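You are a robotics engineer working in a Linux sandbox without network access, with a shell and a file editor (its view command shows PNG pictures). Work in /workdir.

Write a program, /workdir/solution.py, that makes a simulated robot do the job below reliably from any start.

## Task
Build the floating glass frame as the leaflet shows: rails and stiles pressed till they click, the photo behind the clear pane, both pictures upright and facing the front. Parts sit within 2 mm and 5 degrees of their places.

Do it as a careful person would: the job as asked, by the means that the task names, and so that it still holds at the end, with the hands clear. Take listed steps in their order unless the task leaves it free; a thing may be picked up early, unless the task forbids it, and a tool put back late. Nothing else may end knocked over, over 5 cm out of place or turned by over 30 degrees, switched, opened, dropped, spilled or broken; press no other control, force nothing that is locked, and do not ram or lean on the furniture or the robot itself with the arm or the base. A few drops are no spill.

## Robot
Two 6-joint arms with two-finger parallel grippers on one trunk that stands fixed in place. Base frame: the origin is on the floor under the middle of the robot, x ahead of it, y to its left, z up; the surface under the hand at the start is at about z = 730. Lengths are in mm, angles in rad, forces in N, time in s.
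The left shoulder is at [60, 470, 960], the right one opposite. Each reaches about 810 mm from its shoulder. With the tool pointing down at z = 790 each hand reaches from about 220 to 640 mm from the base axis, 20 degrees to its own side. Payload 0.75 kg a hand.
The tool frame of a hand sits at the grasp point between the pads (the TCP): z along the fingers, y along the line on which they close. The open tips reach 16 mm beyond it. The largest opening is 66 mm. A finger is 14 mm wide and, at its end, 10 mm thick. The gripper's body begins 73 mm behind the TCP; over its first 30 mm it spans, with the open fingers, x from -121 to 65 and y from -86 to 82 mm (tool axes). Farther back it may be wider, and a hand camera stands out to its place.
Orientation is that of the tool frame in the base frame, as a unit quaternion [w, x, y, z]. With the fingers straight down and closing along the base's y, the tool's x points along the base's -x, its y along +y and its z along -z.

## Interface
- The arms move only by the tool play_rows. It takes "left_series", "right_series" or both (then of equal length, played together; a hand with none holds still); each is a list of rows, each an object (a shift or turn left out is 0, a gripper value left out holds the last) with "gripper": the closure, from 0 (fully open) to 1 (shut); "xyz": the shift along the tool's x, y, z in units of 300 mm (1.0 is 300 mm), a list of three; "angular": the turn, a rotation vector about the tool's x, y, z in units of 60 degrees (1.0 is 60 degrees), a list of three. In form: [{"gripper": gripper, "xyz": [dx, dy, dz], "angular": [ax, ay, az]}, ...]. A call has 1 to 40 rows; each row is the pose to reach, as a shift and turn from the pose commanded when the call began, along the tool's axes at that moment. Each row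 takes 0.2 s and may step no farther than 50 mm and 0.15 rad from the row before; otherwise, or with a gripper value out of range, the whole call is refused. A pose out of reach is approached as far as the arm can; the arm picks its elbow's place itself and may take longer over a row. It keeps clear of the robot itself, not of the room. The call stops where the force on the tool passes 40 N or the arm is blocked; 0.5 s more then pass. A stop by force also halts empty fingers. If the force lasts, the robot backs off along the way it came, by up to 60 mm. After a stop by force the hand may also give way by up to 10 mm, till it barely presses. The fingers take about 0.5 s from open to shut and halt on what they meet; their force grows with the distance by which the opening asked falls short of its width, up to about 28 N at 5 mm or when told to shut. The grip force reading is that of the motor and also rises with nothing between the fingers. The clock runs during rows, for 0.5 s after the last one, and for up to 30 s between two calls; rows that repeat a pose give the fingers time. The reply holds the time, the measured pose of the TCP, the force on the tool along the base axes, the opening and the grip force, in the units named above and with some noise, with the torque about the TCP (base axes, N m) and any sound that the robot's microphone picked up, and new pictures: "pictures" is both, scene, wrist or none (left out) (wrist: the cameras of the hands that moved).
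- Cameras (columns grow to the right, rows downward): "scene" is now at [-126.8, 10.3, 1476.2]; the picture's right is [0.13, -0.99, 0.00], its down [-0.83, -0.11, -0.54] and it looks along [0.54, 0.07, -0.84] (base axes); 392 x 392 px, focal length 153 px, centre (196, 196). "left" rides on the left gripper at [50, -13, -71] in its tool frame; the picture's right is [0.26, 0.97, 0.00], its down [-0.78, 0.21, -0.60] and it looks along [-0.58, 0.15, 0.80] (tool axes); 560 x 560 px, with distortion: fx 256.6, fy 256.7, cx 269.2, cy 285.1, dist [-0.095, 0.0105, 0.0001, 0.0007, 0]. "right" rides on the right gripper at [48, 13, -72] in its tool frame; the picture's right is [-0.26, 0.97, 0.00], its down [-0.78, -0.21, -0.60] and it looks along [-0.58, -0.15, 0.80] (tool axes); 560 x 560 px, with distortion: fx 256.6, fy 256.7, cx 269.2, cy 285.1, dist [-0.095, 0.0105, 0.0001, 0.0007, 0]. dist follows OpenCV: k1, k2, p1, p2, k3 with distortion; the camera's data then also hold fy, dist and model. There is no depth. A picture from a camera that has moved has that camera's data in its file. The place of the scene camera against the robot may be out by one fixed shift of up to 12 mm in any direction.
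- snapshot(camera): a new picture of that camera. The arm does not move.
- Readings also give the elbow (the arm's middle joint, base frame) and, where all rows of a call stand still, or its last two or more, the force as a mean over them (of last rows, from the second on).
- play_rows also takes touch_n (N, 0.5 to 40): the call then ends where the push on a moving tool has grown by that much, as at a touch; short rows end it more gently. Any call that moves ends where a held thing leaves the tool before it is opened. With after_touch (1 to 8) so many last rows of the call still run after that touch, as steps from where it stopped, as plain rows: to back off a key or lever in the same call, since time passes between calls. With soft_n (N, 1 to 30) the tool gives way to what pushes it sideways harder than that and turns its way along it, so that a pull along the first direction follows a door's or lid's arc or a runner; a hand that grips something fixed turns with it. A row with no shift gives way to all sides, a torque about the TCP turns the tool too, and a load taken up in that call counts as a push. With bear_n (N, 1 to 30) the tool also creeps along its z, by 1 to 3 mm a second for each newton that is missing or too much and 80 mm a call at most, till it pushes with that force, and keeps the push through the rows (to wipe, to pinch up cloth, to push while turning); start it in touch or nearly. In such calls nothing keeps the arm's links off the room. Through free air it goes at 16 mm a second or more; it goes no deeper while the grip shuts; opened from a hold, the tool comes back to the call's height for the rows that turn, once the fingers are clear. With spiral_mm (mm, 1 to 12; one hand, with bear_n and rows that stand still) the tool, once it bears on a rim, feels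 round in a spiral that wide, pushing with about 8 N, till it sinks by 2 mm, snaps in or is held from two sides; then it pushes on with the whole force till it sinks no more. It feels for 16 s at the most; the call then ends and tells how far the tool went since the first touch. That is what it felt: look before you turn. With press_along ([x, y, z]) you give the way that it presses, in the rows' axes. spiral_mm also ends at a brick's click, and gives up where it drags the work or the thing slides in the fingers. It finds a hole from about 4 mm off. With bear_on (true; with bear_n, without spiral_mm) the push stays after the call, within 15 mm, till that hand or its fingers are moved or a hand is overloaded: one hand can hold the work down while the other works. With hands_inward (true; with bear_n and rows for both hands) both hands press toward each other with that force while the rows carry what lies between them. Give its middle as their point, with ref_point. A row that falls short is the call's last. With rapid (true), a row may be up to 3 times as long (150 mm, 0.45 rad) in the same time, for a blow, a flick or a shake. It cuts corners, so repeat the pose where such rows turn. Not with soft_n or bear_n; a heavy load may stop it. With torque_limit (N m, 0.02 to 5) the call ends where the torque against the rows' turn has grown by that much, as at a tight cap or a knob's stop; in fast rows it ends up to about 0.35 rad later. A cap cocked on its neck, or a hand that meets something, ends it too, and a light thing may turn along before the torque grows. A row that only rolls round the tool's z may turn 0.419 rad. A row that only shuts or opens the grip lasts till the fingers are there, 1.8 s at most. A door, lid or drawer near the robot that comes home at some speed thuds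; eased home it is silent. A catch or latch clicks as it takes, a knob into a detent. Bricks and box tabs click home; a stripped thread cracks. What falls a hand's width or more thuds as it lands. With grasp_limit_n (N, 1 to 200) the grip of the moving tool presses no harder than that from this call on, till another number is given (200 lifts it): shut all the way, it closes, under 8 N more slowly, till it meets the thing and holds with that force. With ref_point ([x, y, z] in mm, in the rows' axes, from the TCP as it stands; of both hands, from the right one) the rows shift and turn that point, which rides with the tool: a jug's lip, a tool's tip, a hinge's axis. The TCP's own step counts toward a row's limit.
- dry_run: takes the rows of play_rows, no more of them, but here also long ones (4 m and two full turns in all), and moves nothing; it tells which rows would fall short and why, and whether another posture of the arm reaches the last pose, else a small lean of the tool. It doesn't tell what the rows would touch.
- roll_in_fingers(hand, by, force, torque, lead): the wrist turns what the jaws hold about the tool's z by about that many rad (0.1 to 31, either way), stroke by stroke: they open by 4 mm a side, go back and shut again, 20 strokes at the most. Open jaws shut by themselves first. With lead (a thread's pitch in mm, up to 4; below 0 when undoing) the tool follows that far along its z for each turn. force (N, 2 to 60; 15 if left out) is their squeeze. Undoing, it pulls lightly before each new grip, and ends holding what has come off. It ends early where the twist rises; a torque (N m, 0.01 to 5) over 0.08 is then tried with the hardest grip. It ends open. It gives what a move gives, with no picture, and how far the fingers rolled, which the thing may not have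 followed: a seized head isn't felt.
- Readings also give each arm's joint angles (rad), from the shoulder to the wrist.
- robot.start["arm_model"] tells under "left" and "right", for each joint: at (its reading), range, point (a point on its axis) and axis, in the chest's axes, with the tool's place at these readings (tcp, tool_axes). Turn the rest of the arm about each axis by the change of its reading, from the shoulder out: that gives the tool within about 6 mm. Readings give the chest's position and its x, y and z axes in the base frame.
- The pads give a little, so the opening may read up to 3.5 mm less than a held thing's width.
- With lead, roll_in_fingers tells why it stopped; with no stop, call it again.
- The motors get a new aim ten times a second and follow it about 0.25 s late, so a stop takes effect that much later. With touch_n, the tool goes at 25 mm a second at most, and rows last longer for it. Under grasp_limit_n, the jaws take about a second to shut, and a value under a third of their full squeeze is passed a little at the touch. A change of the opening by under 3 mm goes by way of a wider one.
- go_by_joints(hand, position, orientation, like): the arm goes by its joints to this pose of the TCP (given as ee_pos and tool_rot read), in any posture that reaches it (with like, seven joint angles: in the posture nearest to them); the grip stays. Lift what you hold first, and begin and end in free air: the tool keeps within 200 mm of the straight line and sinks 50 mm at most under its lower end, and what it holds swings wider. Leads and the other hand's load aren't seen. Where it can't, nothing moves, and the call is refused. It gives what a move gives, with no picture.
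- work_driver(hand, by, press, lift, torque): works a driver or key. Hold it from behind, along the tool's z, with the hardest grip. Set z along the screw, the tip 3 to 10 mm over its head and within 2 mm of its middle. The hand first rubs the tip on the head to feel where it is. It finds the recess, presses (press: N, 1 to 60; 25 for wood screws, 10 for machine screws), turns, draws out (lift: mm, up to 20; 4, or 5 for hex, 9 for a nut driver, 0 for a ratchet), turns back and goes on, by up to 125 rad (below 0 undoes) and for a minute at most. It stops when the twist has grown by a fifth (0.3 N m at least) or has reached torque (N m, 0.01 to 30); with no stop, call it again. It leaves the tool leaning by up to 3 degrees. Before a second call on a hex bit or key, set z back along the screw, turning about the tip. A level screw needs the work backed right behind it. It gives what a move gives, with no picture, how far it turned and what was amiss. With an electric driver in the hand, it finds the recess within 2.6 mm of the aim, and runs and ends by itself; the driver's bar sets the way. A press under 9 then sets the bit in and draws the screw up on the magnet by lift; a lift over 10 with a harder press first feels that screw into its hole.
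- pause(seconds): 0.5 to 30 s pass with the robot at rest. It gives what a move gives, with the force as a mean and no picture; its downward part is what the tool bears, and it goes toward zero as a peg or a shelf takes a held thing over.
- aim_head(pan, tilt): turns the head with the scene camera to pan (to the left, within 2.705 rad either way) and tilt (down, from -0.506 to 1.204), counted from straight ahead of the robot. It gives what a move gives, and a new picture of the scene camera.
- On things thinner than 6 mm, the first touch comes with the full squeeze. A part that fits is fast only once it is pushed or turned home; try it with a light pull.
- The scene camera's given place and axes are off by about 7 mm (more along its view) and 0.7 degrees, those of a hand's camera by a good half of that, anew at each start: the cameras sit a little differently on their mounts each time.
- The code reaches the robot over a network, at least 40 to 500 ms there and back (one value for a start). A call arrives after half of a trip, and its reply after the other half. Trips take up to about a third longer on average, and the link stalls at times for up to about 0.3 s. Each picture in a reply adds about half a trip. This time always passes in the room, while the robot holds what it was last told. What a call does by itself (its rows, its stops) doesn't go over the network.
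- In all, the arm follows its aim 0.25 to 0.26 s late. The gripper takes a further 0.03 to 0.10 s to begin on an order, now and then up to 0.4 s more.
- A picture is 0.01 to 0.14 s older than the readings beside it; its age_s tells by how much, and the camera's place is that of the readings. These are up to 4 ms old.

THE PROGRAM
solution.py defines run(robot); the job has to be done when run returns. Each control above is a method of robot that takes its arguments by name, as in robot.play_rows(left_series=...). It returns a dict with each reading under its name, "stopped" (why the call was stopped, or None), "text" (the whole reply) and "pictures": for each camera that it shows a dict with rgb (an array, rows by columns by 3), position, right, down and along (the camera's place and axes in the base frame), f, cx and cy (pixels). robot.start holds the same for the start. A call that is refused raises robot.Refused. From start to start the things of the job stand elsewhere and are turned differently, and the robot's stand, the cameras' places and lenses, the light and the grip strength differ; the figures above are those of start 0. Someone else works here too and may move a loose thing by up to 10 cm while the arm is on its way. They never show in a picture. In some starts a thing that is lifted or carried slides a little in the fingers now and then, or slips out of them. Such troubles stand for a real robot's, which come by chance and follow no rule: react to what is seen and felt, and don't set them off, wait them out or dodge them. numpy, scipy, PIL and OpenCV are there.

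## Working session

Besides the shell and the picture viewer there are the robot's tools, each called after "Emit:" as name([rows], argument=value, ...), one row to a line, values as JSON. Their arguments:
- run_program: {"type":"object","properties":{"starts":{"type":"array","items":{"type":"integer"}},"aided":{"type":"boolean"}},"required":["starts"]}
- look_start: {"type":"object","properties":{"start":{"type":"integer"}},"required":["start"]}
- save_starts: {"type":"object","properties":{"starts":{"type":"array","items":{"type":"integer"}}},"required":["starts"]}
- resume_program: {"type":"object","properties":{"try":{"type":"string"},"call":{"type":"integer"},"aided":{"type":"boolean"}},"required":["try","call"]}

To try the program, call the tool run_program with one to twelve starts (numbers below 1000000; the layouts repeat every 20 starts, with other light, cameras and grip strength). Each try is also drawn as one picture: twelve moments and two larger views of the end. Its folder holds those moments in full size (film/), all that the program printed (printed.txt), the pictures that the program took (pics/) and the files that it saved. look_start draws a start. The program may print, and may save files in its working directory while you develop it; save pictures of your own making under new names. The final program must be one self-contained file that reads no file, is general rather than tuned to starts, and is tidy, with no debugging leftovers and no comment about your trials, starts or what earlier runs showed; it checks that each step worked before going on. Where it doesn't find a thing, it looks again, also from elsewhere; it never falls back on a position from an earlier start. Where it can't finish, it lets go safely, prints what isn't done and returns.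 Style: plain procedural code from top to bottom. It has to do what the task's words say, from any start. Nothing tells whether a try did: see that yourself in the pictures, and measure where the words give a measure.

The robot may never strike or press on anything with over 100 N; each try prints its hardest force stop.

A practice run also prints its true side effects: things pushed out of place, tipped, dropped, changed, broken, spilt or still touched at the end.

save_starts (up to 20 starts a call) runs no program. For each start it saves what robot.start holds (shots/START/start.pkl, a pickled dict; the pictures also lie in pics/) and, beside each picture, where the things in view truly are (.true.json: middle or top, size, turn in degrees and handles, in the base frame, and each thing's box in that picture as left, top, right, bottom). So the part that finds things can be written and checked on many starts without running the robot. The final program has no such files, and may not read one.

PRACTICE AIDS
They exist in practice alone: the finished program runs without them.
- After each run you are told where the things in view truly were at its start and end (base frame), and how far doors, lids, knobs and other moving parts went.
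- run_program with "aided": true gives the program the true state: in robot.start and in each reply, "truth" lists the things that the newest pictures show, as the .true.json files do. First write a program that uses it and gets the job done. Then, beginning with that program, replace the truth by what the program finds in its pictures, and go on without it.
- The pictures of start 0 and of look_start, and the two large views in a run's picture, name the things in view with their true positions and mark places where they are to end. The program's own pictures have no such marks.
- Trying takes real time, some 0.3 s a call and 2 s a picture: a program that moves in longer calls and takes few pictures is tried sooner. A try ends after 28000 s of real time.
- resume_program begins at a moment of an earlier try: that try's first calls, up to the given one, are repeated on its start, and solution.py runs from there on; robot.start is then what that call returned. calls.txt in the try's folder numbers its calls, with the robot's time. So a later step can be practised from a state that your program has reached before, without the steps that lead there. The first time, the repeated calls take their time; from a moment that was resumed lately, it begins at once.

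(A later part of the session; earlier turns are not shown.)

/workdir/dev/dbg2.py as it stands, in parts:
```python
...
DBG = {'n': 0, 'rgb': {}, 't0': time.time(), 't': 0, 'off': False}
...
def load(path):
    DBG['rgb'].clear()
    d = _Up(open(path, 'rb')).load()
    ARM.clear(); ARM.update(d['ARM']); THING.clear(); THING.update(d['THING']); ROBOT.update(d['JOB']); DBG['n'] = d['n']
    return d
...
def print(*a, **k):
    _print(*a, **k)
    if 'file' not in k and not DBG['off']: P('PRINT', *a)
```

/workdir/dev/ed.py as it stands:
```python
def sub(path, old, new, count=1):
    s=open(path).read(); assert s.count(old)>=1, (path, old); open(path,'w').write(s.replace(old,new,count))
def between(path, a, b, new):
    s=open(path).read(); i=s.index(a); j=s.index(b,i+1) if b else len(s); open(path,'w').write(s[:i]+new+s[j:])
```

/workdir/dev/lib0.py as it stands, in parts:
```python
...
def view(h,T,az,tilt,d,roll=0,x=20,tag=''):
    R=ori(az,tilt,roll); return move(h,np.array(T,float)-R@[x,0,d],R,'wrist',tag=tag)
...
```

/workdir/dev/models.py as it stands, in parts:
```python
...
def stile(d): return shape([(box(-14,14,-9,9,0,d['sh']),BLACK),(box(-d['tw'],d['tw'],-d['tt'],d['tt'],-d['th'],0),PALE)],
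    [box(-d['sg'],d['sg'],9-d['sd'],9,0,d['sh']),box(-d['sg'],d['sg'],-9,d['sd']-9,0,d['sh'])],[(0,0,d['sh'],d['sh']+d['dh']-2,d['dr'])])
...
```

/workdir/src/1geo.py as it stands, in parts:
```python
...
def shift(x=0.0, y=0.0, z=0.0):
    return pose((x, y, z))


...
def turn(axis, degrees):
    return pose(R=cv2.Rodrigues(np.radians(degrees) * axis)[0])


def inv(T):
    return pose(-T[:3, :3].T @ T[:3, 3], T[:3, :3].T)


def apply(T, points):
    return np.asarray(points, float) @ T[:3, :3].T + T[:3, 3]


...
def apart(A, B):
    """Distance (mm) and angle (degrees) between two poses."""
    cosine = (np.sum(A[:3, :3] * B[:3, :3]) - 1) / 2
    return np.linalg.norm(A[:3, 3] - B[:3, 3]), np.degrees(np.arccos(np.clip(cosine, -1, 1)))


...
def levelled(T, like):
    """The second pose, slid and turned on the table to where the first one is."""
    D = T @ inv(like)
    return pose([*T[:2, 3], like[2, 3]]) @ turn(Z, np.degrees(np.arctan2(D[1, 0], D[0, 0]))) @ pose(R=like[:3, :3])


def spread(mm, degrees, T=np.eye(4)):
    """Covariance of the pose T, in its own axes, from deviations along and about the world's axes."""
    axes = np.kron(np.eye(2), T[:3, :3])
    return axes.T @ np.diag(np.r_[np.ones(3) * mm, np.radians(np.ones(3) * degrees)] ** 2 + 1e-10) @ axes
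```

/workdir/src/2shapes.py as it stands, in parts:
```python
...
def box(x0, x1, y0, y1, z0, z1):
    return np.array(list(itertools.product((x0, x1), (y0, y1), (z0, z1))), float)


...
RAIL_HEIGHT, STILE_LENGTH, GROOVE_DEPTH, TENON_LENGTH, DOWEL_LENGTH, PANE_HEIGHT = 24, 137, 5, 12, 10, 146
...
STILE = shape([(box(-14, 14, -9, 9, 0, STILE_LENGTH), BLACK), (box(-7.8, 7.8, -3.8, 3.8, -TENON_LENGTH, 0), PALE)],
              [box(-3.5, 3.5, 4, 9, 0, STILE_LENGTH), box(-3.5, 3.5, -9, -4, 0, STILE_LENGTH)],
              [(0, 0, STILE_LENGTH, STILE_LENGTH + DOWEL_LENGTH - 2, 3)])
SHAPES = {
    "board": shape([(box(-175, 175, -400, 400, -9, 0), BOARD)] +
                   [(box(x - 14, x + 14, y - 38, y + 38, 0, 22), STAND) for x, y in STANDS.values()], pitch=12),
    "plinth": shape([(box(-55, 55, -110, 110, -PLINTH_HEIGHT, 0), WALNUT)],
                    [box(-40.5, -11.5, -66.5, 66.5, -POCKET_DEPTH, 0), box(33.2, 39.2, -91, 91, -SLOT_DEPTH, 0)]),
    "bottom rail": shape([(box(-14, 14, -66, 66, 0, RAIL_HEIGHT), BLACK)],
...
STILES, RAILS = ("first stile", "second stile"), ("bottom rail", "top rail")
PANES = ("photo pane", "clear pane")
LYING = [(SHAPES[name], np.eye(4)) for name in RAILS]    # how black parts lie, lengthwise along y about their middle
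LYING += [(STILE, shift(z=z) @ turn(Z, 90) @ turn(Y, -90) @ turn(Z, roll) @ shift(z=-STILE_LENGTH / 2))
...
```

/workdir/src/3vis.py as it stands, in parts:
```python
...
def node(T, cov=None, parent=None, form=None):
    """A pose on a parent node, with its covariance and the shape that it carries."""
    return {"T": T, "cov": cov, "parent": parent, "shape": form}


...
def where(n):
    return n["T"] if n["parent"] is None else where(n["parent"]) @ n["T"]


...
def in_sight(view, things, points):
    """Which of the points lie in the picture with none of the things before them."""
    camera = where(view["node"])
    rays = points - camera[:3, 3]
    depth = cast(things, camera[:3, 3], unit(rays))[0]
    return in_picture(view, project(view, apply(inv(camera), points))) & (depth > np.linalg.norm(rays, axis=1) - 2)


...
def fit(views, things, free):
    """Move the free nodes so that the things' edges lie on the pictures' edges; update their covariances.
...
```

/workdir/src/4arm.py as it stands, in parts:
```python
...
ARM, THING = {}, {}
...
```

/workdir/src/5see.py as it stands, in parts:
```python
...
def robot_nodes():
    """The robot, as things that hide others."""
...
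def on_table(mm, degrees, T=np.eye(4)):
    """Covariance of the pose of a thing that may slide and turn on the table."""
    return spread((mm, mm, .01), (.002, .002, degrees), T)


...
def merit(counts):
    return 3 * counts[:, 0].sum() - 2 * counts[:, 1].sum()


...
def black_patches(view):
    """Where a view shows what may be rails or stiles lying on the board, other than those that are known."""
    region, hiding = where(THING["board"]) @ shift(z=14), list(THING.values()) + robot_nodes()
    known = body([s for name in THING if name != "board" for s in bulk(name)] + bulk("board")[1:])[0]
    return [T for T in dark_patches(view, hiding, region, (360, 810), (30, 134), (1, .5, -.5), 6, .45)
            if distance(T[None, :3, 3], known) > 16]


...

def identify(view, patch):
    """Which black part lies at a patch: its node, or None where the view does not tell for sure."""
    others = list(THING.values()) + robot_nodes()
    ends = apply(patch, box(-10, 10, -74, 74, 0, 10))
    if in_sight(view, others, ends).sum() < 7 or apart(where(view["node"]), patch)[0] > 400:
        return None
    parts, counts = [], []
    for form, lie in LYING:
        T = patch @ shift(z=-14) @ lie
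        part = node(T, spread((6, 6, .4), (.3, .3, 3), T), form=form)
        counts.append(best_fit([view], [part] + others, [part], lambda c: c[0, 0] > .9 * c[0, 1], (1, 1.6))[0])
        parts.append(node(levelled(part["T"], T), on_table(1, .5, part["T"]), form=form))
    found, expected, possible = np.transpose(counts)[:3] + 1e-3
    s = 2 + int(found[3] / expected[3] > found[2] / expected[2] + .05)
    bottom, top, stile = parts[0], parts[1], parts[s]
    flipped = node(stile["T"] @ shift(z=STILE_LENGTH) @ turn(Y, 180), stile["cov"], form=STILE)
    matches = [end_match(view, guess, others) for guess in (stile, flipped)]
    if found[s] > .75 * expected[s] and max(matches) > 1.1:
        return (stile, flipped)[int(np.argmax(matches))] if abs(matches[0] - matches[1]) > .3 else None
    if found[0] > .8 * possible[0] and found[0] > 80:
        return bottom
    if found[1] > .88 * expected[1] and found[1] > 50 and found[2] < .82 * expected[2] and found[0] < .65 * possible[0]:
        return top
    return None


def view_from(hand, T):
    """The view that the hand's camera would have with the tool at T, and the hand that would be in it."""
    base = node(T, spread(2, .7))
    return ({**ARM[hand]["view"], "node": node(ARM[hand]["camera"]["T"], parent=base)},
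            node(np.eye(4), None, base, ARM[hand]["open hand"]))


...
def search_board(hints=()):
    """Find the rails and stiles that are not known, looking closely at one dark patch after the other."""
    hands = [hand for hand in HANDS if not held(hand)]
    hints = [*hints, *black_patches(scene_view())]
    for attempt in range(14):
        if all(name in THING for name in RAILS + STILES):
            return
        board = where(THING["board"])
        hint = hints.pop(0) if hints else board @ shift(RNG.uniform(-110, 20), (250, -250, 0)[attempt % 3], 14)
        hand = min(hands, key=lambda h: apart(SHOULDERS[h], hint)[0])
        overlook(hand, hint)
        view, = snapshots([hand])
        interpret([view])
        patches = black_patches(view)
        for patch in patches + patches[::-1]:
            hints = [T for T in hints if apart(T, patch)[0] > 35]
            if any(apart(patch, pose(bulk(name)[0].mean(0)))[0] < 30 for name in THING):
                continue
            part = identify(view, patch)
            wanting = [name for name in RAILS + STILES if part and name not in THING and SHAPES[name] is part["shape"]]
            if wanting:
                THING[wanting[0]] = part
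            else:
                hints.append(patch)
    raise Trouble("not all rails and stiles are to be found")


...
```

```bash
cd /workdir && cat src/7fit.py src/8main.py
```

```text
# ---------------------------------------------------------------- fitting parts

SUPPORTS = {**dict.fromkeys(STILES, ("bottom rail",)), **dict.fromkeys((*PANES, "top rail"), STILES)}
# A corner of the end with which a part enters its seat.
FOOT = {**dict.fromkeys(RAILS, (14, 66, 0)), **dict.fromkeys(STILES, (7.8, 3.8, -TENON_LENGTH)),
        **dict.fromkeys(PANES, (1.5, 52.5, 0)), "backdrop": (2.5, 90, 0)}
# A part enters with one corner first. That corner is set in from the seat's walls along x and y (mm) while the part
# leans toward it and its other end lags (degrees); it dips so far (mm) before pushes along x and y (N) slide it home.
TACTICS = {
    "bottom rail": {"inset": (3, 4), "lean": (5, 1.2, 0), "dip": 2, "push": (2.5, 2.5)},
    **dict.fromkeys(STILES, {"inset": (2.5, 2), "lean": (6, 9, 0), "dip": 1, "push": (2.2, 2)}),
    "photo pane": {"inset": (1.75, 2.5), "lean": (0, 7, 0), "dip": 2.5, "push": (0, 1.2)},
    "clear pane": {"inset": (3, .8), "lean": (0, 1.8, 0), "dip": 0, "push": (1.2, 1)},
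    "top rail": {"inset": (0, 0), "lean": (0, 0, 0), "dip": 0, "push": (0, 0)},
    "backdrop": {"inset": (3, 4), "lean": (4, 1.2, .6), "dip": .5, "push": (1.5, 1.8)},
}


def seat(name):
    """A part's goal on the plinth, moved along with the parts that it enters."""
    goal, drift = THING[name]["goal"], []
    for support in (THING[other] for other in SUPPORTS.get(name, ())):
        mouth = goal[:3, 3] + [0, support["home"][1, 3], FOOT[name][2] + ENTRY[name]]
        drift.append(apply(support["T"] @ inv(support["home"]), mouth) - mouth)
    return pose(np.mean(drift, axis=0)) @ goal @ turn(Z, np.degrees((drift[-1][0] - drift[0][0]) / 114)) if drift else goal


def foot_corners(name):
    return np.array([(x, y, 1) for x in (-1, 1) for y in (-1, 1)]) * FOOT[name]


def foot_offsets(name):
    """How far the corners of a part's foot are from their places, along the plinth's axes, lowest first."""
    corners = foot_corners(name)
    offsets = apply(inv(where(THING["plinth"])) @ where(THING[name]), corners) - apply(seat(name), corners)
    return offsets[np.argsort(offsets[:, 2])]


def height_of(name):
    return foot_offsets(name)[:, 2].mean()


def tool_over(name, corner, height, inset=0.0, lean=0.0):
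    """The tool's pose that holds a corner of a part's foot over its place, with shares of the inset and the lean."""
    goal, tactics = seat(name), TACTICS[name]
    pivot = pose(goal[:3, 3] + np.multiply(FOOT[name], [*corner, 1]))
    a, b, c = lean * np.multiply(tactics["lean"], [corner[0], -corner[1], -corner[0] * corner[1]])
    moved = shift(*-corner * tactics["inset"] * inset, height) @ pivot @ turn(Z, c) @ turn(Y, a) @ turn(X, b) @ inv(pivot)
    return tool_for(name, where(THING["plinth"]) @ moved @ goal)


def levers(n, points):
    """How points that ride on a node move along the world's axes when the node moves."""
    T = where(n)
    axes = np.broadcast_to(T[:3, :3], (len(points), 3, 3))
    return np.concatenate([axes, np.cross(apply(inv(T), points)[:, None], axes)], axis=2)


def watch(hand, name, keep_off=()):
    """Take an empty hand to where its camera tells best how a part's foot stands to what it enters."""
    loose = {other: node(where(THING[other]), spread(1.5, 1), form=SHAPES[other])
             for other in (name, *SUPPORTS.get(name, ("plinth",)))}
    built = [thing for other, thing in THING.items() if other not in loose and chain(thing)[0] is THING["plinth"]]
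    hiding = [THING[other] for other in STANDS if other != name and THING[other]["parent"] is THING["board"]]
    hiding += robot_nodes()[2 - HANDS.index(hand):][:1]
    part, *supports = loose.values()
    corners = apply(part["T"], foot_corners(name))
    nearest = np.argmin([np.linalg.norm(corners - support["T"][:3, 3], axis=1) for support in supports], axis=0)
    gap = np.concatenate([levers(part, corners)] + [-levers(support, corners) * (nearest == k)[:, None, None]
                                                    for k, support in enumerate(supports)], axis=2)

    def worth(view, own_hand):
        things, free = [part, *supports, *built, *hiding, own_hand], [part, *supports, own_hand["parent"]]
        edges = visible_edges(view, things)
        edges = {key: value[edges["plain"] & (edges["owner"] < len(loose) + len(built))] for key, value in edges.items()}
        J = edge_jacobian(view, edges, things, free)
        cov = np.linalg.inv(np.linalg.inv(joint_covariance(free)) + J.T @ (J * edge_trust(edges["line"])[:, None]))
        return -np.log(np.einsum("cij,jk,cik->", gap, cov[:-6, :-6], gap) + 8e3 * np.trace(cov[3:5, 3:5])) / 2

    go_and_face(hand, corners.mean(0), (50, 230), worth, keep_off)


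def look_at_work(name, shaken=True):
    """Look at a held part with both cameras; after contact it, and the plinth, may have shifted."""
    if shaken:
        loosen(name, 1, 1.5)
        loosen("plinth", 1.2, .4)
    if not shows(look_at_held(HANDS, name)["plinth"]):
        loosen("plinth", 4, 1.5)
        if not look(HANDS, ["plinth"]):
            raise Missing("plinth", "is not where it was")


def carry_over(hand, name):
    """Carry a held part over its seat and set the other hand to watch. Returns the corners to enter with."""
    thing = THING[name]
    grip = (0, inv(thing["T"]), ARM[hand]["width"])
    cost, goal = fitting(hand, name, grip, seat_scene(name), -3)
    if cost == np.inf:
        raise Trouble(f"the grip on the {name} does not suit its place")
    thing["goal"] = inv(where(THING["plinth"])) @ goal
    world = body(surroundings([name]))
    corners = [np.array([x, y]) for x in (1, -1) for y in (1, -1) if x > 0 or name not in PANES]
    leaning = [tool_over(name, corner, ENTRY[name], 1, 1) for corner in corners]
    best = np.argsort([awkwardness(hand, T @ thing["T"], grip, world, 10, -3) for T in leaning], kind="stable")[:2]
    poses = [tool_for(name, shift(z=height) @ goal) for height in (ENTRY[name] + 24, RELEASE.get(name, 0))]
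    postures = [angles(ARM[hand]["geometry"], T) for T in poses + [leaning[k] for k in best]]
    make_way(hand, postures)
    travel(hand, postures[0])
    watch(OTHER[hand], name, [solid for q in postures[1:] for solid in arm_solids(hand, q)])
    look_at_work(name)
    return [corners[k] for k in best]


def press(hand, name, steps, jiggle=0.0):
    """Push a held part through its foot, in steps of (tool pose, force along the plinth's axes)."""
    axes = where(THING["plinth"])[:3, :3]
    bear(hand, [(T, axes @ force) for T, force in steps], apply(THING[name]["T"], FOOT[name] * Z), jiggle)


def enter(hand, name, corner):
    """Get a part's foot into its seat: one corner first, well inside, then slid to the walls till the rest drops in."""
    tactics, entry = TACTICS[name], ENTRY[name]
    clear, rest = (11 if name in PANES else 5), entry - tactics["dip"]
    tip = apply(inv(seat(name)), seat(name)[:3, 3] + np.multiply(FOOT[name], [*corner, 1]))
    for height in (clear + 5, clear, clear, clear, clear):
        T = tool_over(name, corner, entry + height, 1, 1)
        miss = apply(where(THING[name]), tip) - apply(T @ THING[name]["T"], tip)
        if (np.abs(miss) < [*np.maximum(np.multiply(tactics["inset"], .4), .6), 4]).all() and apart(tool(hand), T)[1] < 1:
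            break
        glide(hand, T, 5)
        look_at_work(name, False)
    heights = [*np.linspace(entry + clear, rest, 5)[1:], rest]
    press(hand, name, [(tool_over(name, corner, z, 1, 1), -2 * Z * (z == rest)) for z in heights])
    for strength in (1, 1.6, 2.3):
        x, y = strength * corner * tactics["push"]
        steps = [(tool_over(name, corner, rest, (x == 0, 1), 1), [x, 0, -2])] * 5
        steps += [(tool_over(name, corner, rest, (x == 0, 0), 1), [x, y, -2])] * 6
        steps += [(tool_over(name, corner, rest + (entry - 6 - rest) * t, (x == 0, 0), 1 - .7 * t), [.7 * x, .7 * y, -3.5])
                  for t in (.2, .4, .6, .8, 1, 1, 1, 1)]
        press(hand, name, steps, 1)
        look_at_work(name)
        offsets = foot_offsets(name)
        if (offsets[0, :2] * corner > [3.5, 2.5]).any():
            return False
        if offsets[2, 2] < entry - 1.5:
            return True
    return False


def push_home(hand, name, corner):
    """Straighten a part that has entered its seat, and push it down to its place; rails and stiles till they click."""
    clicks, end, lean = ROBOT["clicks"], RELEASE.get(name, 0), .3
    inset = (name == "photo pane", 0)
    for _ in range(12):
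        height = height_of(name)
        aim_at = max(height - (8 if lean else 24), end)
        sideways = .3 * corner * TACTICS[name]["push"] * [lean > 0 or name in PANES, lean > 0]
        steps = [(tool_over(name, corner, height + (aim_at - height) * t, inset, lean * (1 - t)), [*sideways, -3])
                 for t in (.15, .3, .5, .7, .85, 1, 1, 1, 1)]
        press(hand, name, steps, .8 * (height - aim_at < 9))
        look_at_work(name)
        if height_of(name) < end + 2 or ROBOT["clicks"] > clicks or (height_of(name) > height - 1 and not lean):
            break
        lean = 0
    if name in RAILS + STILES:
        return snap_in(hand, name, corner, clicks)
    if name == "photo pane" and height_of(name) < 3:
        press(hand, name, [(tool_over(name, corner, 0), [1.5, 0, -1])] * 6, .8)
    return height_of(name) < end + 3


def snap_in(hand, name, corner, clicks):
    """Press a part ever harder till it clicks. If no click is heard, a light pull tells whether it is fast."""
    for force in (7, 10, 13, 16, 19):
        if ROBOT["clicks"] > clicks and height_of(name) < 2.5:
            break
        press(hand, name, [(tool_over(name, corner, min(height_of(name), 1)), -force * Z)] * 6, .6)
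        look_at_work(name)
    if ROBOT["clicks"] > clicks:
        return True
    height = height_of(name)
    press(hand, name, [(tool(hand), pull * Z) for pull in (-9, 0, 2, 4, 5, 5, 5, 5)], .6)
    look_at_work(name)
    return height_of(name) < min(height + 1.2, 3.5)


def let_go(hand, name):
    """Leave a part in its seat and see that it stays there."""
    ease_off(hand)
    slack = ((.8, .4, .4), (.2, .6, .3)) if name in STANDS else ((.4, .4, .4), (.4, .4, .4))
    lodge(THING[name], THING["plinth"], THING[name]["goal"], *slack)
    draw_back(hand, ARM[hand]["width"] + SPARE)
    loosen("plinth", 1.2, .4)
    for _ in range(2):
        if look(HANDS, [name]):
            return
        watch(OTHER[hand], name)
    raise Missing(name, "does not show in its seat")


def fit_in(hand, name):
    """Put a held part into its place and let go of it."""
    for corner in carry_over(hand, name) * 2:
        if enter(hand, name, corner) and push_home(hand, name, corner):
            return let_go(hand, name)
        ease_off(hand)
        glide(hand, shift(z=ENTRY[name] + 14 - foot_offsets(name)[0, 2]) @ tool(hand), 5)
        look_at_work(name)
    raise Trouble(f"the {name} does not go into its seat")


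# ---------------------------------------------------------------- the job


def find_again(name):
    """Look for a thing that is not where it was thought to be."""
    if name == "plinth":
        for hand in HANDS:
            travel(hand, RESTING[hand])
        find_plinth()
    elif name in RAILS + STILES:
        x, y, _ = bulk(name)[0].mean(0)
        del THING[name]
        search_board([shift(x, y, BOARD_TOP + 14)])
    elif not holder(name):
        thing = THING[name] = in_stand(name, THING["board"])
        for mm in (3, 8, 16):
            hand = min(HANDS, key=lambda h: apart(SHOULDERS[h], where(thing))[0])
            overlook(hand, pose(bulk(name)[0].mean(0)))
            loosen(name, mm / 2, .5)
            thing["cov"] = thing["cov"] + spread((0, mm, 0), (0, 1.5, 0))
            if look([hand], [name]):
                thing["home"] = shift(y=thing["T"][1, 3] - thing["home"][1, 3]) @ thing["home"]
                return
        raise Trouble(f"the {name} is not to be found")


def install(name):
    """Fetch a part and fit it, starting afresh after whatever goes wrong."""
    for _ in range(6):
        try:
            return fit_in(fetch(name), name)
        except Trouble as trouble:
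            print(f"{trouble}; trying again")
            for hand in HANDS:
                ease_off(hand)
            if isinstance(trouble, Missing):
                find_again(trouble.name)
            elif holder(name) and name in RAILS + STILES:
                THING[name]["stop"] = THING[name]["origin"]
    raise Trouble(f"the {name} could not be fitted")


def clear_hands():
    """Put back what a hand still holds, and take both hands away from the work."""
    for hand in HANDS:
        try:
            for name in held(hand):
                put_down(hand, name, THING[name]["origin"])
            travel(hand, RESTING[hand])
        except Trouble as trouble:
            print(f"The {hand} hand stays where it is: {trouble}.")


def run(robot):
    to_do = list(PLACES)
    try:
        get_bearings(robot)
        while to_do:
            install(to_do[0])
            print(f"The {to_do.pop(0)} is in its place.")
    except Trouble as trouble:
        print(f"Giving up: {trouble}. Not fitted: {', '.join(to_do)}.")
    clear_hands()
```

```bash
cd /workdir && cat dev/dbg2.py dev/t9.py dev/c7.py dev/d3.py dev/fake.py dev/off.py lg lr build.py; ls; ls dev; ls runs 2>/dev/null | tail -30
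```

```text
# ======== DEBUG HARNESS (not part of the solution)
import sys, pickle, time, io, os, traceback
np.set_printoptions(precision=2, suppress=True, linewidth=220)
DBG = {'n': 0, 'rgb': {}, 't0': time.time(), 't': 0, 'off': False}
def tw(T):
    d = twist(T); return np.r_[d[:3], np.degrees(d[3:])].round(2)
def sd(n):
    d = np.sqrt(np.diag(n['cov'])); return np.r_[d[:3], np.degrees(d[3:])].round(2)
LOGF = None
def P(*a):
    global LOGF
    if LOGF is None: LOGF = sys.stdout if DBG['off'] else open('log.txt', 'w')
    print('[%d %.0fs]' % (DBG['n'], DBG['t']), *a, file=LOGF, flush=True)
_make_view = make_view
def make_view(picture, camera_node):
    v = _make_view(picture, camera_node); v['call'] = DBG['n']
    DBG['rgb'][id(v['image'])] = (v['image'], cv2.imencode('.png', picture['rgb'])[1])
    for k in list(DBG['rgb'])[:-8]:
        if not any(a.get('view', {}).get('image') is DBG['rgb'][k][0] for a in ARM.values()): del DBG['rgb'][k]
    return v
class _Pk(pickle.Pickler):
    def persistent_id(self, o):
        if isinstance(o, dict) and 'tangents' in o:
            for k, s in SHAPES.items():
                if s is o: return ('s', k)
        if isinstance(o, np.ndarray) and id(o) in DBG['rgb']: return ('i', DBG['rgb'][id(o)][1].tobytes())
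class _Up(pickle.Unpickler):
    def persistent_load(self, p):
        if p[0] == 's': return SHAPES[p[1]]
        b = np.frombuffer(p[1], np.uint8); im = cv2.GaussianBlur(cv2.imdecode(b, 1).astype(np.float32), (0, 0), .5) + 12
        DBG['rgb'][id(im)] = (im, b); return im
def dump(tag, **extra):
    if DBG['off']: return
    with open('%s_%03d.pkl' % (tag, DBG['n']), 'wb') as f:
        _Pk(f).dump({'ARM': ARM, 'THING': THING, 'n': DBG['n'], 'JOB': {k: v for k, v in ROBOT.items() if k != 'robot'}, **extra})
def load(path):
    DBG['rgb'].clear()
    d = _Up(open(path, 'rb')).load()
    ARM.clear(); ARM.update(d['ARM']); THING.clear(); THING.update(d['THING']); ROBOT.update(d['JOB']); DBG['n'] = d['n']
    return d
_call = call
def call(control, **a):
    if DBG['t'] > DBG.get('cap', 1e9): raise Cap()
    r = _call(control, **a); DBG['n'] += 1; DBG['t'] = r.get('t', DBG['t']); DBG['key'] = keyof(r)
    if control == 'snapshot' and 'heard' in r['text']: P('SNAPSHOT', r['text'])
    if control != 'snapshot':
        hs = [h for h in HANDS if h + '_series' in a] or [a.get('hand', 'left')]; h = hs[0]
        extra = [l for l in r['text'].split('\n') if not l.startswith(('left_', 'right_', 'chest', 'head', 't:')) and 'joints allow' not in l]
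        P('   ', h[0], len(a.get(h + '_series', [])), [k for k in a if 'series' not in k] or '', 'at', tool(h)[:3, 3], 'F', r[h + '_contact_force'], 'op', r[h + '_opening'], r['stopped'] or '', extra or '', {k: r[k] for k in r if 'sound' in k} or '')
    return r
_play = play
def play(hand, postures, *a, **k):
    r = _play(hand, postures, *a, **k); G = frames(ARM[hand]['geometry'], postures[-1])[-1]
    P('        miss', tool(hand)[:3, 3] - G[:3, 3], np.degrees(twist(tool(hand) @ inv(G))[3:]), 'dq', np.degrees(ARM[hand]['q'] - postures[-1]), 'side', ARM[hand]['side'].astype(int))
    return r
_interpret = interpret
def interpret(views, wanted=(), **k):
    hands = [h for h in HANDS if any(v is ARM[h]['view'] for v in views)]
    dump('look', hands=hands, wanted=wanted, k=k)
    T0 = {h: tool(h) for h in HANDS}; W0 = {n: t['T'] for n, t in THING.items()}; t = time.process_time()
    c = _interpret(views, wanted, **k)
    P('LOOK', hands, wanted, '%.1fs' % (time.process_time() - t), ' '.join('%s %d/%d' % (n[:6], *v[:2]) + ('(%d/%d)' % (*v[3:],) if n in wanted else '') for n, v in c.items() if v[1]))
    for h in hands: P('      innov', h[0], tw(inv(T0[h]) @ tool(h)), 'sd', sd(ARM[h]['tool']))
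    for n, th in THING.items():
        m = apart(W0[n], th['T'])
        if n in wanted or m[0] > 1 or m[1] > 1: P('      ', n, 'moved', tw(inv(W0[n]) @ th['T']), 'at', tw(inv(where(THING['plinth'])) @ where(th)), 'sd', sd(th))
    dump('seen', hands=hands)
    return c
def checkpoint(label):
    if DBG['off']: return
    dump('state'); open('states.txt','a').write('%d %s %s\n' % (DBG['n'], DBG.get('key'), label)); P('CHECKPOINT', label)
def keyof(r):
    return '%.1f' % r['t'] if 'left_ee_pos' in r else '/'.join('%.0f' % x for x in list(r['pictures'].values())[0]['position'])
def resume(robot):
    if robot.start.get('t', 1) < .5: return None
    best = None
    for l in open('/workdir/resume.txt').read().splitlines():
        r, n = l.split()[:2]; n = int(n)
        f = [f for f in ('/workdir/runs/%s/%s_%03d.pkl' % (r, k, n) for k in ('state', 'seen')) if os.path.exists(f)][0]
        load(f); s = robot.start
        if 'left_ee_pos' in s: d = sum(np.linalg.norm(frames(nominal(h), ARM[h]['read'])[-1][:3, 3] - s[h + '_ee_pos']) for h in HANDS)
        else: d = sum(np.linalg.norm((frames(nominal(h), ARM[h]['read'])[-1] @ ARM[h]['mount as read'])[:3, 3] - p['position']) for h, p in s['pictures'].items())
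        if best is None or d < best[0]: best = d, f
    load(best[1]); ROBOT['robot'] = robot; P('RESUMED', best); print('RESUMED', best)
    return best[1]
def rel(name):
    T = inv(where(THING['plinth']) @ PLACES[name]) @ where(THING[name])
    return tw(T @ turn(Z, 180) if T[0, 0] < 0 else T)
_plan = plan
def plan(name):
    t = time.process_time(); r = _plan(name)
    P('PLAN', name, r[0], 'cost %.1f' % r[1][0], 'pad', (r[1][1] @ PAD)[:3, 3], 'dir', r[1][1][:3, 2], 'camx', r[1][1][:3, 0], 'stop', None if r[2] is None else tw(inv(where(THING['plinth'])) @ r[2]), '%.1fs' % (time.process_time() - t))
    return r
_law = look_at_work
def look_at_work(name, *a, **k):
    _law(name, *a, **k); o = foot_offsets(name) if 'goal' in THING[name] else np.zeros((4, 3))
    T = inv(seat(name)) @ inv(where(THING['plinth'])) @ where(THING[name]); R = seat(name)[:3, :3]
    P('REL', name, 'low', o[0].round(1), 'z', o[1:, 2].round(1), 'rot', (R @ tw(T)[3:]).round(1), 'seat', (seat(name) - THING[name]['goal'])[:3, 3].round(1), 'plinth', where(THING['plinth'])[:2, 3].round(1))
class Cap(BaseException): pass
def guarded(f):
    def run(robot):
        try: f(robot)
        except (Exception, Cap): P(traceback.format_exc()); print(traceback.format_exc()[-300:])
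        P('END real %.0f s, cpu %.0f s' % (time.time() - DBG['t0'], time.process_time()))
    return run
def traced(f):
    def g(hand, name, *a):
        P('BEGIN', f.__name__, name, *a[:1]); r = f(hand, name, *a); P('RESULT', f.__name__, name, r); return r
    return g
enter, push_home, let_go, carry_over = map(traced, (enter, push_home, let_go, carry_over))
_fit_in = fit_in
def fit_in(hand, name):
    checkpoint('held '+name); return _fit_in(hand, name)
_install = install
def install(name):
    DBG['cap'] = DBG['t'] + DBG.get('allow', 420)
    if THING[name]['parent'] is not THING['plinth']: _install(name)
    P('DONE', name, rel(name), 'clicks', ROBOT['clicks']); checkpoint('in ' + name); DBG['cap'] = 1e9
_print = print
def print(*a, **k):
    _print(*a, **k)
    if 'file' not in k and not DBG['off']: P('PRINT', *a)
_gb = get_bearings
def get_bearings(robot):
    if resume(robot) is None:
        _gb(robot); checkpoint('found')
run = guarded(run)
# patches and identification offline
exec(open('dev/off.py').read()); exec(build.src.replace('found.append(region @ T)','found.append(region @ T); SC[found[-1].tobytes()]=best.max()')); exec(open('dev/dbg2.py').read()); DBG['off']=True
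import glob
SC={}
_fit=fit;_em=end_match
def fit(*a):
    c=_fit(*a); print(c[0,:3],end="|"); return c
def end_match(*a):
    c=_em(*a); print('%.2f'%c,end=' '); return c
for f in sorted(glob.glob('runs/%s*/seen_*.pkl'%sys.argv[1]))[int(sys.argv[2]):int(sys.argv[3])]:
    d=load(f); v=ARM[d['hands'][0]]['view']
    if len(sys.argv)>4:
        for n in STILES+RAILS: THING.pop(n,None)
    for p in black_patches(v):
        print(f[-7:-4],d['hands'][0][0],'%.2f'%SC[p.tobytes()],(inv(where(THING['plinth']))@p)[:2,3].round(),end=' '); r=identify(v,p)
        print([k for k in SHAPES if r and SHAPES[k] is r['shape']][:1])
exec(open('dev/off.py').read()); exec(open('dev/dbg2.py').read()); DBG['off']=True
ims=[]
for run,n in [a.split(':') for a in sys.argv[1:]]:
    d=load('runs/%s/seen_%03d.pkl'%(run,int(n))); v=ARM[d['hands'][0]]['view']; others=list(THING.values())+robot_nodes()
    p=black_patches(v)[0]; T=p@shift(z=-14); part=node(T,spread((6,6,.4),(.3,.3,3),T),form=SHAPES['bottom rail'])
    c=best_fit([v],[part]+others,[part],lambda c:c[0,0]>.9*c[0,1],(1,1.6))[0]; print(n,c,tw(inv(T)@part['T']),tw(part['T']))
    ims.append(overlay(v,[part]+others,1.5,text=n))
montage(ims,'pics/a.png',2)
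# the whole program on an ideal robot without pictures: fake.py LAYOUT[:x,y] ...
exec(open('dev/c4.py').read())
import io
class Fake:
    class Refused(Exception): pass
    def __init__(s): s.cmd={h:frames(nominal(h),ARM[h]['command'])[-1] for h in HANDS}; s.op={h:66 for h in HANDS}; s.t=0
    def play_rows(s,**a):
        (k,rows),=a.items(); h=k[:-7]; assert 1<=len(rows)<=40; last=np.eye(4); s.t+=.2*len(rows)+1.2; text=''
        for r in rows:
            if 'gripper' in r: s.op[h]=DBG['w'] if r['gripper']==1 else 66*(1-r['gripper']); continue
            T=from_twist(np.r_[np.array(r['xyz'])*300,np.array(r['angular'])*np.pi/3]); mm,dg=apart(last,T); last=T
            assert mm<=50 and dg<=8.59,(mm,dg)
        s.cmd[h]=s.cmd[h]@last; T=DBG.pop('to',None)
        T=frames(nominal(h),ARM[h]['read'])[-1] if T is None else T
        x,y,z,w=Rotation.from_matrix(T[:3,:3]).as_quat()
        return {'t':s.t,'text':DBG.pop('text',''),'stopped':None,h+'_ee_pos':T[:3,3],h+'_tool_rot':[w,x,y,z],h+'_opening':s.op[h],h+'_contact_force':[0,0,0]}
_p2,_b2,_pk2,_s2=play,bear,pick,send
def send(h,c):
    if 'goal' in DBG: DBG['to']=DBG.pop('goal')
    r=_s2(h,c); return r
def play(h,ps,touching=False):
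    c=frames(nominal(h),ps[-1])[-1]; DBG['goal']=c; _p2(h,ps); take_reading(h,c)
def bear(h,steps,*a):
    DBG['goal']=steps[-1][0]
    if steps[-1][1][2]<-9.5: DBG['text']='heard: snap'
    _b2(h,steps,*a)
def pick(name,h,g,stop): DBG['w']=g[2]-.5; _pk2(name,h,g,stop)
def snapshots(h): return []
def keyof(r): return ''
def interpret(v,wanted=()): return {n:np.full(5,100) for n in THING}
def get_bearings(r): ROBOT.update(robot=r,clicks=0)
def P(*a):
    if a[0] in ('PLAN','DONE') or a[:2]==('RESULT','carry_over'): _print('  ',*[x for x in (a if a[0]!='PLAN' else a[:6]+a[6:8]+a[10:])])
if '-q' in sys.argv:
    def P(*a):
        if a[0]=='PLAN': _print('  %s %s %s %s%s'%(a[1][:6],a[2][0],a[3][5:],a[5].round().astype(int)[1:],'' if a[11] is None else ' ->'),end='')
    def print(*a):
        if 'its place.' not in a[0]: _print(*a)
for a in sys.argv[1:]:
    if a[0]=='-': continue
    s,_,p=a.partition(':'); setup(int(s),eval(p) if p else None); _print('\nlayout',a,where(THING['plinth'])[:2,3])
    for h in HANDS:
        ARM[h]["command"] = ARM[h]["read"] + lead(h, ARM[h]["read"], np.zeros(6)); calibrate_camera(h,DBG['st']['pictures'][h])
    DBG['t']=0; run(Fake()); _print(' t',round(DBG['t']))
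# offline helpers: exec(open('dev/off.py').read())
import sys,pickle,time,json
sys.path.append('/workdir'); import build
exec(build.src)
np.set_printoptions(precision=2,suppress=True,linewidth=220)
def tw(T):
    d=twist(T); return np.r_[d[:3],np.degrees(d[3:])].round(2)
def sd(n):
    d=np.sqrt(np.diag(n['cov'])); return np.r_[d[:3],np.degrees(d[3:])].round(2)
def montage(ims,path,w=3):
    ims=list(ims); w=min(w,len(ims))
    ims=[cv2.resize(i,ims[0].shape[1::-1]) for i in ims]
    while len(ims)%w: ims.append(np.zeros_like(ims[0]))
    cv2.imwrite(path,np.vstack([np.hstack(ims[i:i+w]) for i in range(0,len(ims),w)]))
def overlay(view, things, scale=1.5, gamma=0.75, text=''):
    im=np.clip(view['image']-12,0,255)[...,::-1]
    im=(255*(im/255)**gamma).astype(np.uint8)
    im=cv2.resize(im,None,fx=scale,fy=scale,interpolation=cv2.INTER_CUBIC)
    e=visible_edges(view,things)
    if len(e['owner']):
        pl,st=edge_candidates(view,e,3)
        ok=agreement(np.zeros(len(pl)),pl,st,.8).max(1)>.2
        for p,o,s in zip(e['pixels'],ok,e['signed']):
            q=((p+.5)*scale-.5)*16
            cv2.circle(im,(int(q[0]),int(q[1])),12,((0,255,0) if s else (255,255,0)) if o else ((0,0,255) if s else (255,0,255)),-1,cv2.LINE_AA,4)
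    if view['image'].shape[0]>=560:
        R=where(view['node'])[:3,:3]; k=int(np.round(np.degrees(np.arctan2(R[2,0],-R[2,1]))/90))%4
        im=np.ascontiguousarray(np.rot90(im,k))
    cv2.putText(im,text,(5,18),0,0.55,(0,255,255),1)
    return im
#!/bin/bash
# lg RUN from to [pattern-to-drop]
awk -v a=$2 -v b=$3 '/^\[[0-9]+ /{n=substr($1,2)+0} n>=a&&n<=b' runs/$1/log.txt | sed 's/  */ /g; s/\[ /[/g; s/ \]/]/g' | grep -v -E "${4:-XXXX}" | cut -c1-${W:-230}
#!/bin/bash
# lr RUN from to : compact view
./lg $1 $2 $3 'miss \[|innov|moved|LOOK' | sed -E 's/ sd \[[^]]*\]//; s/ op [0-9.]+//; s/ [0-9]+s\]/]/; s/REL [a-z]+ [a-z]+/  R/; s/ at \[[^]]*\]//; s/plinth \[([-0-9.]+) ([-0-9.]+) [-0-9.]+\]/p \1 \2/' | awk '/^\[[0-9]+\] [lr] /{printf "%s", $0; next} {sub(/^\[[0-9]+\] +R/," R"); print}' | cut -c1-${W:-260}
import sys,glob
src=''.join(open(f).read() for f in sorted(glob.glob('/workdir/src/[0-9]*.py')))
src=src.rstrip('\n')+'\n'
if __name__=='__main__':
    extra=''.join(open('/workdir/dev/'+a+'.py').read() for a in sys.argv[1:])
    open('/workdir/solution.py','w').write(src+extra); compile(src+extra,'s','exec'); print(src.count('\n'),'lines')
build.py
dev
lg
lr
pics
resume.txt
runs
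shots
solution.py
src
src_v1
start0
tab.py
a1.py
a2.py
a3.py
a4.py
a5.py
a6.py
a7.py
b1.py
b2.py
c1.py
c10.py
c11.py
c2.py
c3.py
c4.py
c5.py
c6.py
c7.py
c8.py
c9.py
d1.py
d2.py
d3.py
dbg.py
dbg2.py
dims.py
ed.py
fake.py
fing.py
geo.py
kin.py
lib0.py
models.py
mounts.pkl
off.py
plot.py
shapes.py
sheet.py
show.py
t1.py
t10.py
t11.py
t12.py
t2.py
t3.py
t4.py
t5.py
t6.py
t7.py
t8.py
t9.py
vis.py
009_start8
010_start3
010_start8
011_start0
011_start10
012_start10
012_start8
013_start10
013_start3
013_start8
014_start3
015_start10
016_start8
017_start1
017_start10
017_start14
017_start3
017_start8
018_start14
018_start3
018_start8
019_start0
020_start21
020_start23
020_start24
020_start26
020_start28
020_start30
020_start31
020_start34
```

```bash
cd /workdir && cat dev/ed.py dev/c4.py; for r in runs/020_*; do echo $r; cat $r/states.txt 2>/dev/null; ls $r/seen_* | wc -l; done; ls shots | head -30
```

```text
def sub(path, old, new, count=1):
    s=open(path).read(); assert s.count(old)>=1, (path, old); open(path,'w').write(s.replace(old,new,count))
def between(path, a, b, new):
    s=open(path).read(); i=s.index(a); j=s.index(b,i+1) if b else len(s); open(path,'w').write(s[:i]+new+s[j:])
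# planner on true layouts
exec(open('dev/off.py').read()); exec(open('dev/dbg2.py').read()); DBG['off']=True
def setup(s,Pn=None):
    st=pickle.load(open('shots/%d/start.pkl'%s,'rb'))
    THING.clear()
    for hand in HANDS:
        ARM[hand] = {"errors": np.zeros(30), "doubt": np.diag(ARM_DOUBT ** 2), "tool": node(np.eye(4)),"side": np.zeros(6), "open hand": shape([(s, HAND) for s in hand_solids(66, 1.5)])}
    note_readings(st); DBG['st']=st
    tr=json.load(open('shots/%d/pics/000_scene.true.json'%s))['things']
    Pc={1:(525,0),4:(575,50),13:(575,50),6:(525,100),9:(525,100),16:(525,100),8:(475,150),10:(475,0),17:(475,0),11:(475,100),12:(475,100),14:(475,-50),15:(475,-50)}.get(s%20,(475,50)); d=np.subtract(Pn or Pc,Pc); Pc=Pn or Pc; Pl=shift(Pc[0],Pc[1],759)
    THING['plinth']=node(Pl,spread(1,1),None,SHAPES['plinth']); THING['board']=node(Pl@shift(-50,0,-20),spread(1,1),None,SHAPES['board'])
    for n in STANDS: THING[n]=in_stand(n,THING['board'])
    for n,(x,y,yaw) in zip(STILES,[(-107,-182,2),(-115,-236,-3)]): THING[n]=node(Pl@shift(x,y,-6)@turn(Z,yaw)@turn(Y,-90)@shift(z=-STILE_LENGTH/2),spread(1,1),None,STILE)
    for n in RAILS:
        t=[t for t in tr if n in t['name']]
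        c,yaw=(t[0]['centre'][:2]+d,t[0]['yaw']) if t else ((Pc[0]-110,Pc[1]+(250 if n[0]=='b' else -320)),0)
        THING[n]=node(shift(c[0],c[1],739)@turn(Z,yaw-90),spread(1,1),None,SHAPES[n])
runs/020_start21
9 434/-306/1042 found
5
runs/020_start23
9 301/-266/1075 found
5
runs/020_start24
9 380/-256/1060 found
5
runs/020_start26
14
runs/020_start28
13 291/467/1028 found
10
runs/020_start30
14
runs/020_start31
9 305/-165/1080 found
5
runs/020_start34
5 399/-373/1076 found
3
0
1
10
11
12
13
14
15
16
17
18
19
2
3
4
5
6
7
8
9
```

```bash
cd /workdir && python - <<'E'
exec(open('dev/ed.py').read())
between('src/5see.py','def identify(view, patch):','def view_from(','''def lay(view, others, patch, form, lie=np.eye(4)):
    """A black part fitted to a patch on the board, starting from several turns, and the counts of its edge points."""
    tries = []
    for yaw in (0, -6, 6, 0):
        T = patch @ shift(z=-14) @ turn(Z, yaw) @ lie
        part = node(T, spread((6, 6, .4), (.3, .3, 3), T), form=form)
        count = fit([view], [part] + others, [part])[0] + 1e-3
        tries.append((merit(count[None]), node(levelled(part["T"], T), on_table(1, .5, part["T"]), form=form), count))
        if count[0] > .9 * count[1]:
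            break
    return max(tries, key=lambda t: t[0])[1:]


def identify(view, patch):
    """Which of the unknown black parts lies at a patch: its name and node, or None where the view leaves a doubt."""
    others = list(THING.values()) + robot_nodes()
    if in_sight(view, others, apply(patch, box(-10, 10, -74, 74, 0, 10))).sum() < 7:
        return None
    rival = 0    # how much the patch looks like the parts tried so far
    if "bottom rail" not in THING:
        rail, (found, _, possible, _, _) = lay(view, others, patch, SHAPES["bottom rail"])
        if found > max(80, .8 * possible):
            return "bottom rail", rail
        rival = found / possible + .15
    for name in [name for name in STILES if name not in THING][:1]:
        for lie in STILE_LIES[:1 + ("bottom rail" in THING)]:
            stile, (found, expected, *_) = lay(view, others, patch, STILE, lie)
            flipped = node(stile["T"] @ shift(z=STILE_LENGTH) @ turn(Y, 180), stile["cov"], form=STILE)
            matches = [end_match(view, guess, others) for guess in (stile, flipped)]
            if found > .75 * expected and max(matches) > 1.1 and abs(matches[0] - matches[1]) > .3:
                return name, (stile, flipped)[int(np.argmax(matches))]
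            rival = max(rival, found / expected)
    if "top rail" not in THING and rival < .82:
        rail, (found, expected, *_) = lay(view, others, patch, SHAPES["top rail"])
        if found > max(50, .88 * expected):
            return "top rail", rail
    return None


''')
sub('src/5see.py','''            part = identify(view, patch)
            wanting = [name for name in RAILS + STILES if part and name not in THING and SHAPES[name] is part["shape"]]
            if wanting:
                THING[wanting[0]] = part
            else:
                hints.append(patch)
''','''            part = apart(where(view["node"]), patch)[0] < 400 and identify(view, patch)
            if part:
                THING.update([part])
            else:
                hints.append(patch)
''')
sub('src/5see.py','known) > 16]','known) > 20]')
between('src/2shapes.py','LYING = [',None,'''STILE_LIES = [shift(z=z) @ turn(Z, 90) @ turn(Y, -90) @ turn(Z, roll) @ shift(z=-STILE_LENGTH / 2)
              for z, roll in ((14, 0), (9, 90))]    # on a narrow and on a wide face, along y about its middle
''')
E
cat > dev/c7.py <<'E'
# identification offline over the search views of runs: c7.py RUNGLOB [keep]
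exec(open('dev/off.py').read()); exec(open('dev/dbg2.py').read()); DBG['off']=True
import glob,collections
_lay=lay;_em=end_match; L=[]
def lay(*a):
    r=_lay(*a); L.append('%d/%d/%d'%tuple(r[1][:3])); return r
def end_match(*a):
    c=_em(*a); L.append('%.2f'%c); return c
tot=collections.Counter()
for r in sorted(glob.glob('runs/'+sys.argv[1])):
  try: last=int([l for l in open(r+'/states.txt') if 'found' in l][0].split()[0])
  except Exception: last=14
  for f in sorted(glob.glob(r+'/seen_*.pkl')):
    if int(f[-7:-4])>last: break
    d=load(f); v=ARM[d['hands'][0]]['view']
    for n,t in THING.items(): t['shape']=SHAPES[n]
    if len(sys.argv)<3:
        for n in STILES+RAILS: THING.pop(n,None)
    for p in black_patches(v):
        if apart(where(v['node']),p)[0]>400: continue
        L.clear(); t=time.time(); res=identify(v,p); xy=(inv(where(THING['plinth']))@p)[:2,3]
        true='bottom' if xy[1]>150 else 'top' if xy[1]<-275 else 'first' if xy[1]<-150 else '?'
        got=res[0].split()[0].replace('second','first') if res else None
        tot[true,got if L else 'hidden']+=1
        if L and got!=true: print(r[5:],f[-7:-4],d['hands'][0][0],xy.round(),true,got,L,'%.1fs'%(time.time()-t))
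print(tot)
E
python build.py >/dev/null; (time python dev/c7.py '020_*' > /tmp/c7a.txt 2>&1) 2>&1 | grep real & (python dev/c7.py '01[0-7]_*' > /tmp/c7b.txt 2>&1); wait; cat /tmp/c7a.txt /tmp/c7b.txt
```

```text
real	3m2.227s
020_start21 007 r [-121. -233.] first None ['90/107/200', '60/96/108', '0.88', '0.72', '86/98/98'] 3.0s
020_start21 009 r [-110. -317.] top None ['68/110/200', '47/54/104', '0.13', '0.29'] 3.4s
020_start23 005 r [-130. -306.] top None ['56/65/158', '47/54/104', '0.26', '0.25'] 3.2s
020_start24 005 r [-110. -317.] top None ['89/99/191', '31/98/112', '0.34', '0.32', '77/89/89'] 4.6s
020_start26 005 r [-113. -318.] top None ['46/55/149', '45/92/107', '0.18', '0.10', '49/49/49'] 3.3s
020_start26 007 r [-114. -233.] first None ['78/108/200', '70/98/110', '1.56', '0.61', '74/89/89'] 5.1s
020_start26 011 r [-117. -233.] first top ['87/110/200', '45/62/94', '1.34', '0.44', '87/98/98'] 3.2s
020_start26 013 r [-114. -233.] first None ['84/114/200', '53/100/108', '1.03', '0.84', '75/98/98'] 2.4s
020_start28 003 l [-110.  402.] bottom None ['35/109/183', '101/153/172', '0.76', '0.55', '49/96/96'] 4.2s
020_start28 005 r [-109. -182.] first None ['75/131/214', '129/142/196', '1.00', '0.47'] 2.3s
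020_start28 007 l [-218.  258.] bottom None ['30/49/131', '29/66/91', '0.20', '0.84', '16/30/30'] 3.1s
020_start30 009 r [-114. -238.] first None ['68/111/174', '185/185/209', '0.91', '0.28'] 2.3s
Counter({('first', 'first'): 24, ('bottom', 'bottom'): 13, ('first', 'hidden'): 10, ('top', 'top'): 9, ('top', 'hidden'): 6, ('bottom', 'hidden'): 6, ('first', None): 5, ('top', None): 4, ('bottom', None): 2, ('first', 'top'): 1})
010_start8 005 r [-114. -237.] first None ['68/130/204', '107/107/166', '1.26', '0.99'] 1.8s
011_start0 004 r [-117. -234.] first None ['80/131/198', '189/189/202', '0.92', '0.81'] 2.2s
011_start10 002 l [-106. -179.] first None ['67/115/206', '157/157/169', '0.94', '0.71'] 2.1s
012_start10 017 r [-110. -317.] top None ['93/120/214', '101/148/205', '0.72', '0.43', '68/108/108'] 4.2s
012_start8 007 r [-105. -178.] first None ['116/124/214', '69/76/101', '0.67', '0.73'] 1.6s
012_start8 013 r [-110. -313.] top None ['94/120/215', '80/133/171', '0.88', '0.57', '56/108/108'] 4.0s
013_start10 007 r [-110. -316.] top None ['80/121/214', '73/131/207', '0.53', '0.45', '59/108/108'] 3.8s
013_start10 007 r [-114. -232.] first None ['52/75/159', '58/69/113', '0.92', '0.39'] 2.0s
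013_start10 009 r [-110. -317.] top None ['91/120/214', '75/137/207', '0.54', '0.61', '89/108/108'] 4.5s
013_start10 009 r [-114. -233.] first None ['65/94/159', '51/67/106', '1.13', '0.88', '23/58/58'] 2.6s
013_start10 013 r [-110. -317.] top None ['89/119/214', '82/127/193', '0.36', '0.15', '77/108/108'] 3.8s
013_start10 015 r [-110. -317.] top None ['74/119/206', '88/147/205', '0.59', '0.43', '57/103/103'] 2.5s
013_start3 003 l [-87. 402.] bottom None ['16/115/211', '54/125/226', '0.73', '0.51', '41/108/108'] 2.5s
013_start8 009 r [-113. -234.] first None ['84/110/200', '63/94/106', '1.18', '0.83', '74/98/98'] 1.6s
017_start10 005 r [-114. -237.] first None ['95/153/211', '141/141/169', '1.34', '1.15'] 1.2s
017_start10 007 r [-110. -317.] top None ['68/73/167', '101/152/205', '0.22', '0.23', '40/65/65'] 2.3s
017_start14 005 r [ -53. -317.] top None ['73/95/158', '41/54/108', '0.61', '0.16', '80/98/98'] 1.5s
017_start14 007 r [ -53. -317.] top None ['96/115/206', '81/126/188', '0.32', '0.11', '90/103/103'] 2.2s
017_start14 007 r [-117. -234.] first None ['62/129/207', '113/113/169', '0.95', '1.02'] 1.2s
017_start14 009 r [ -53. -318.] top None ['60/112/200', '36/55/105', '0.46', '0.46', '84/98/98'] 1.6s
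017_start14 009 r [-117. -234.] first None ['71/96/165', '135/135/194', '0.90', '1.13'] 1.2s
017_start3 005 r [-113. -233.] first None ['123/145/214', '80/80/165', '1.16', '0.98'] 1.2s
017_start8 005 r [-113. -238.] first None ['45/89/175', '109/109/168', '0.92', '1.18'] 1.2s
Counter({('first', 'first'): 45, ('first', 'hidden'): 27, ('bottom', 'bottom'): 23, ('top', 'top'): 21, ('first', None): 12, ('bottom', 'hidden'): 11, ('top', None): 10, ('top', 'hidden'): 5, ('?', 'hidden'): 1, ('bottom', None): 1})
```

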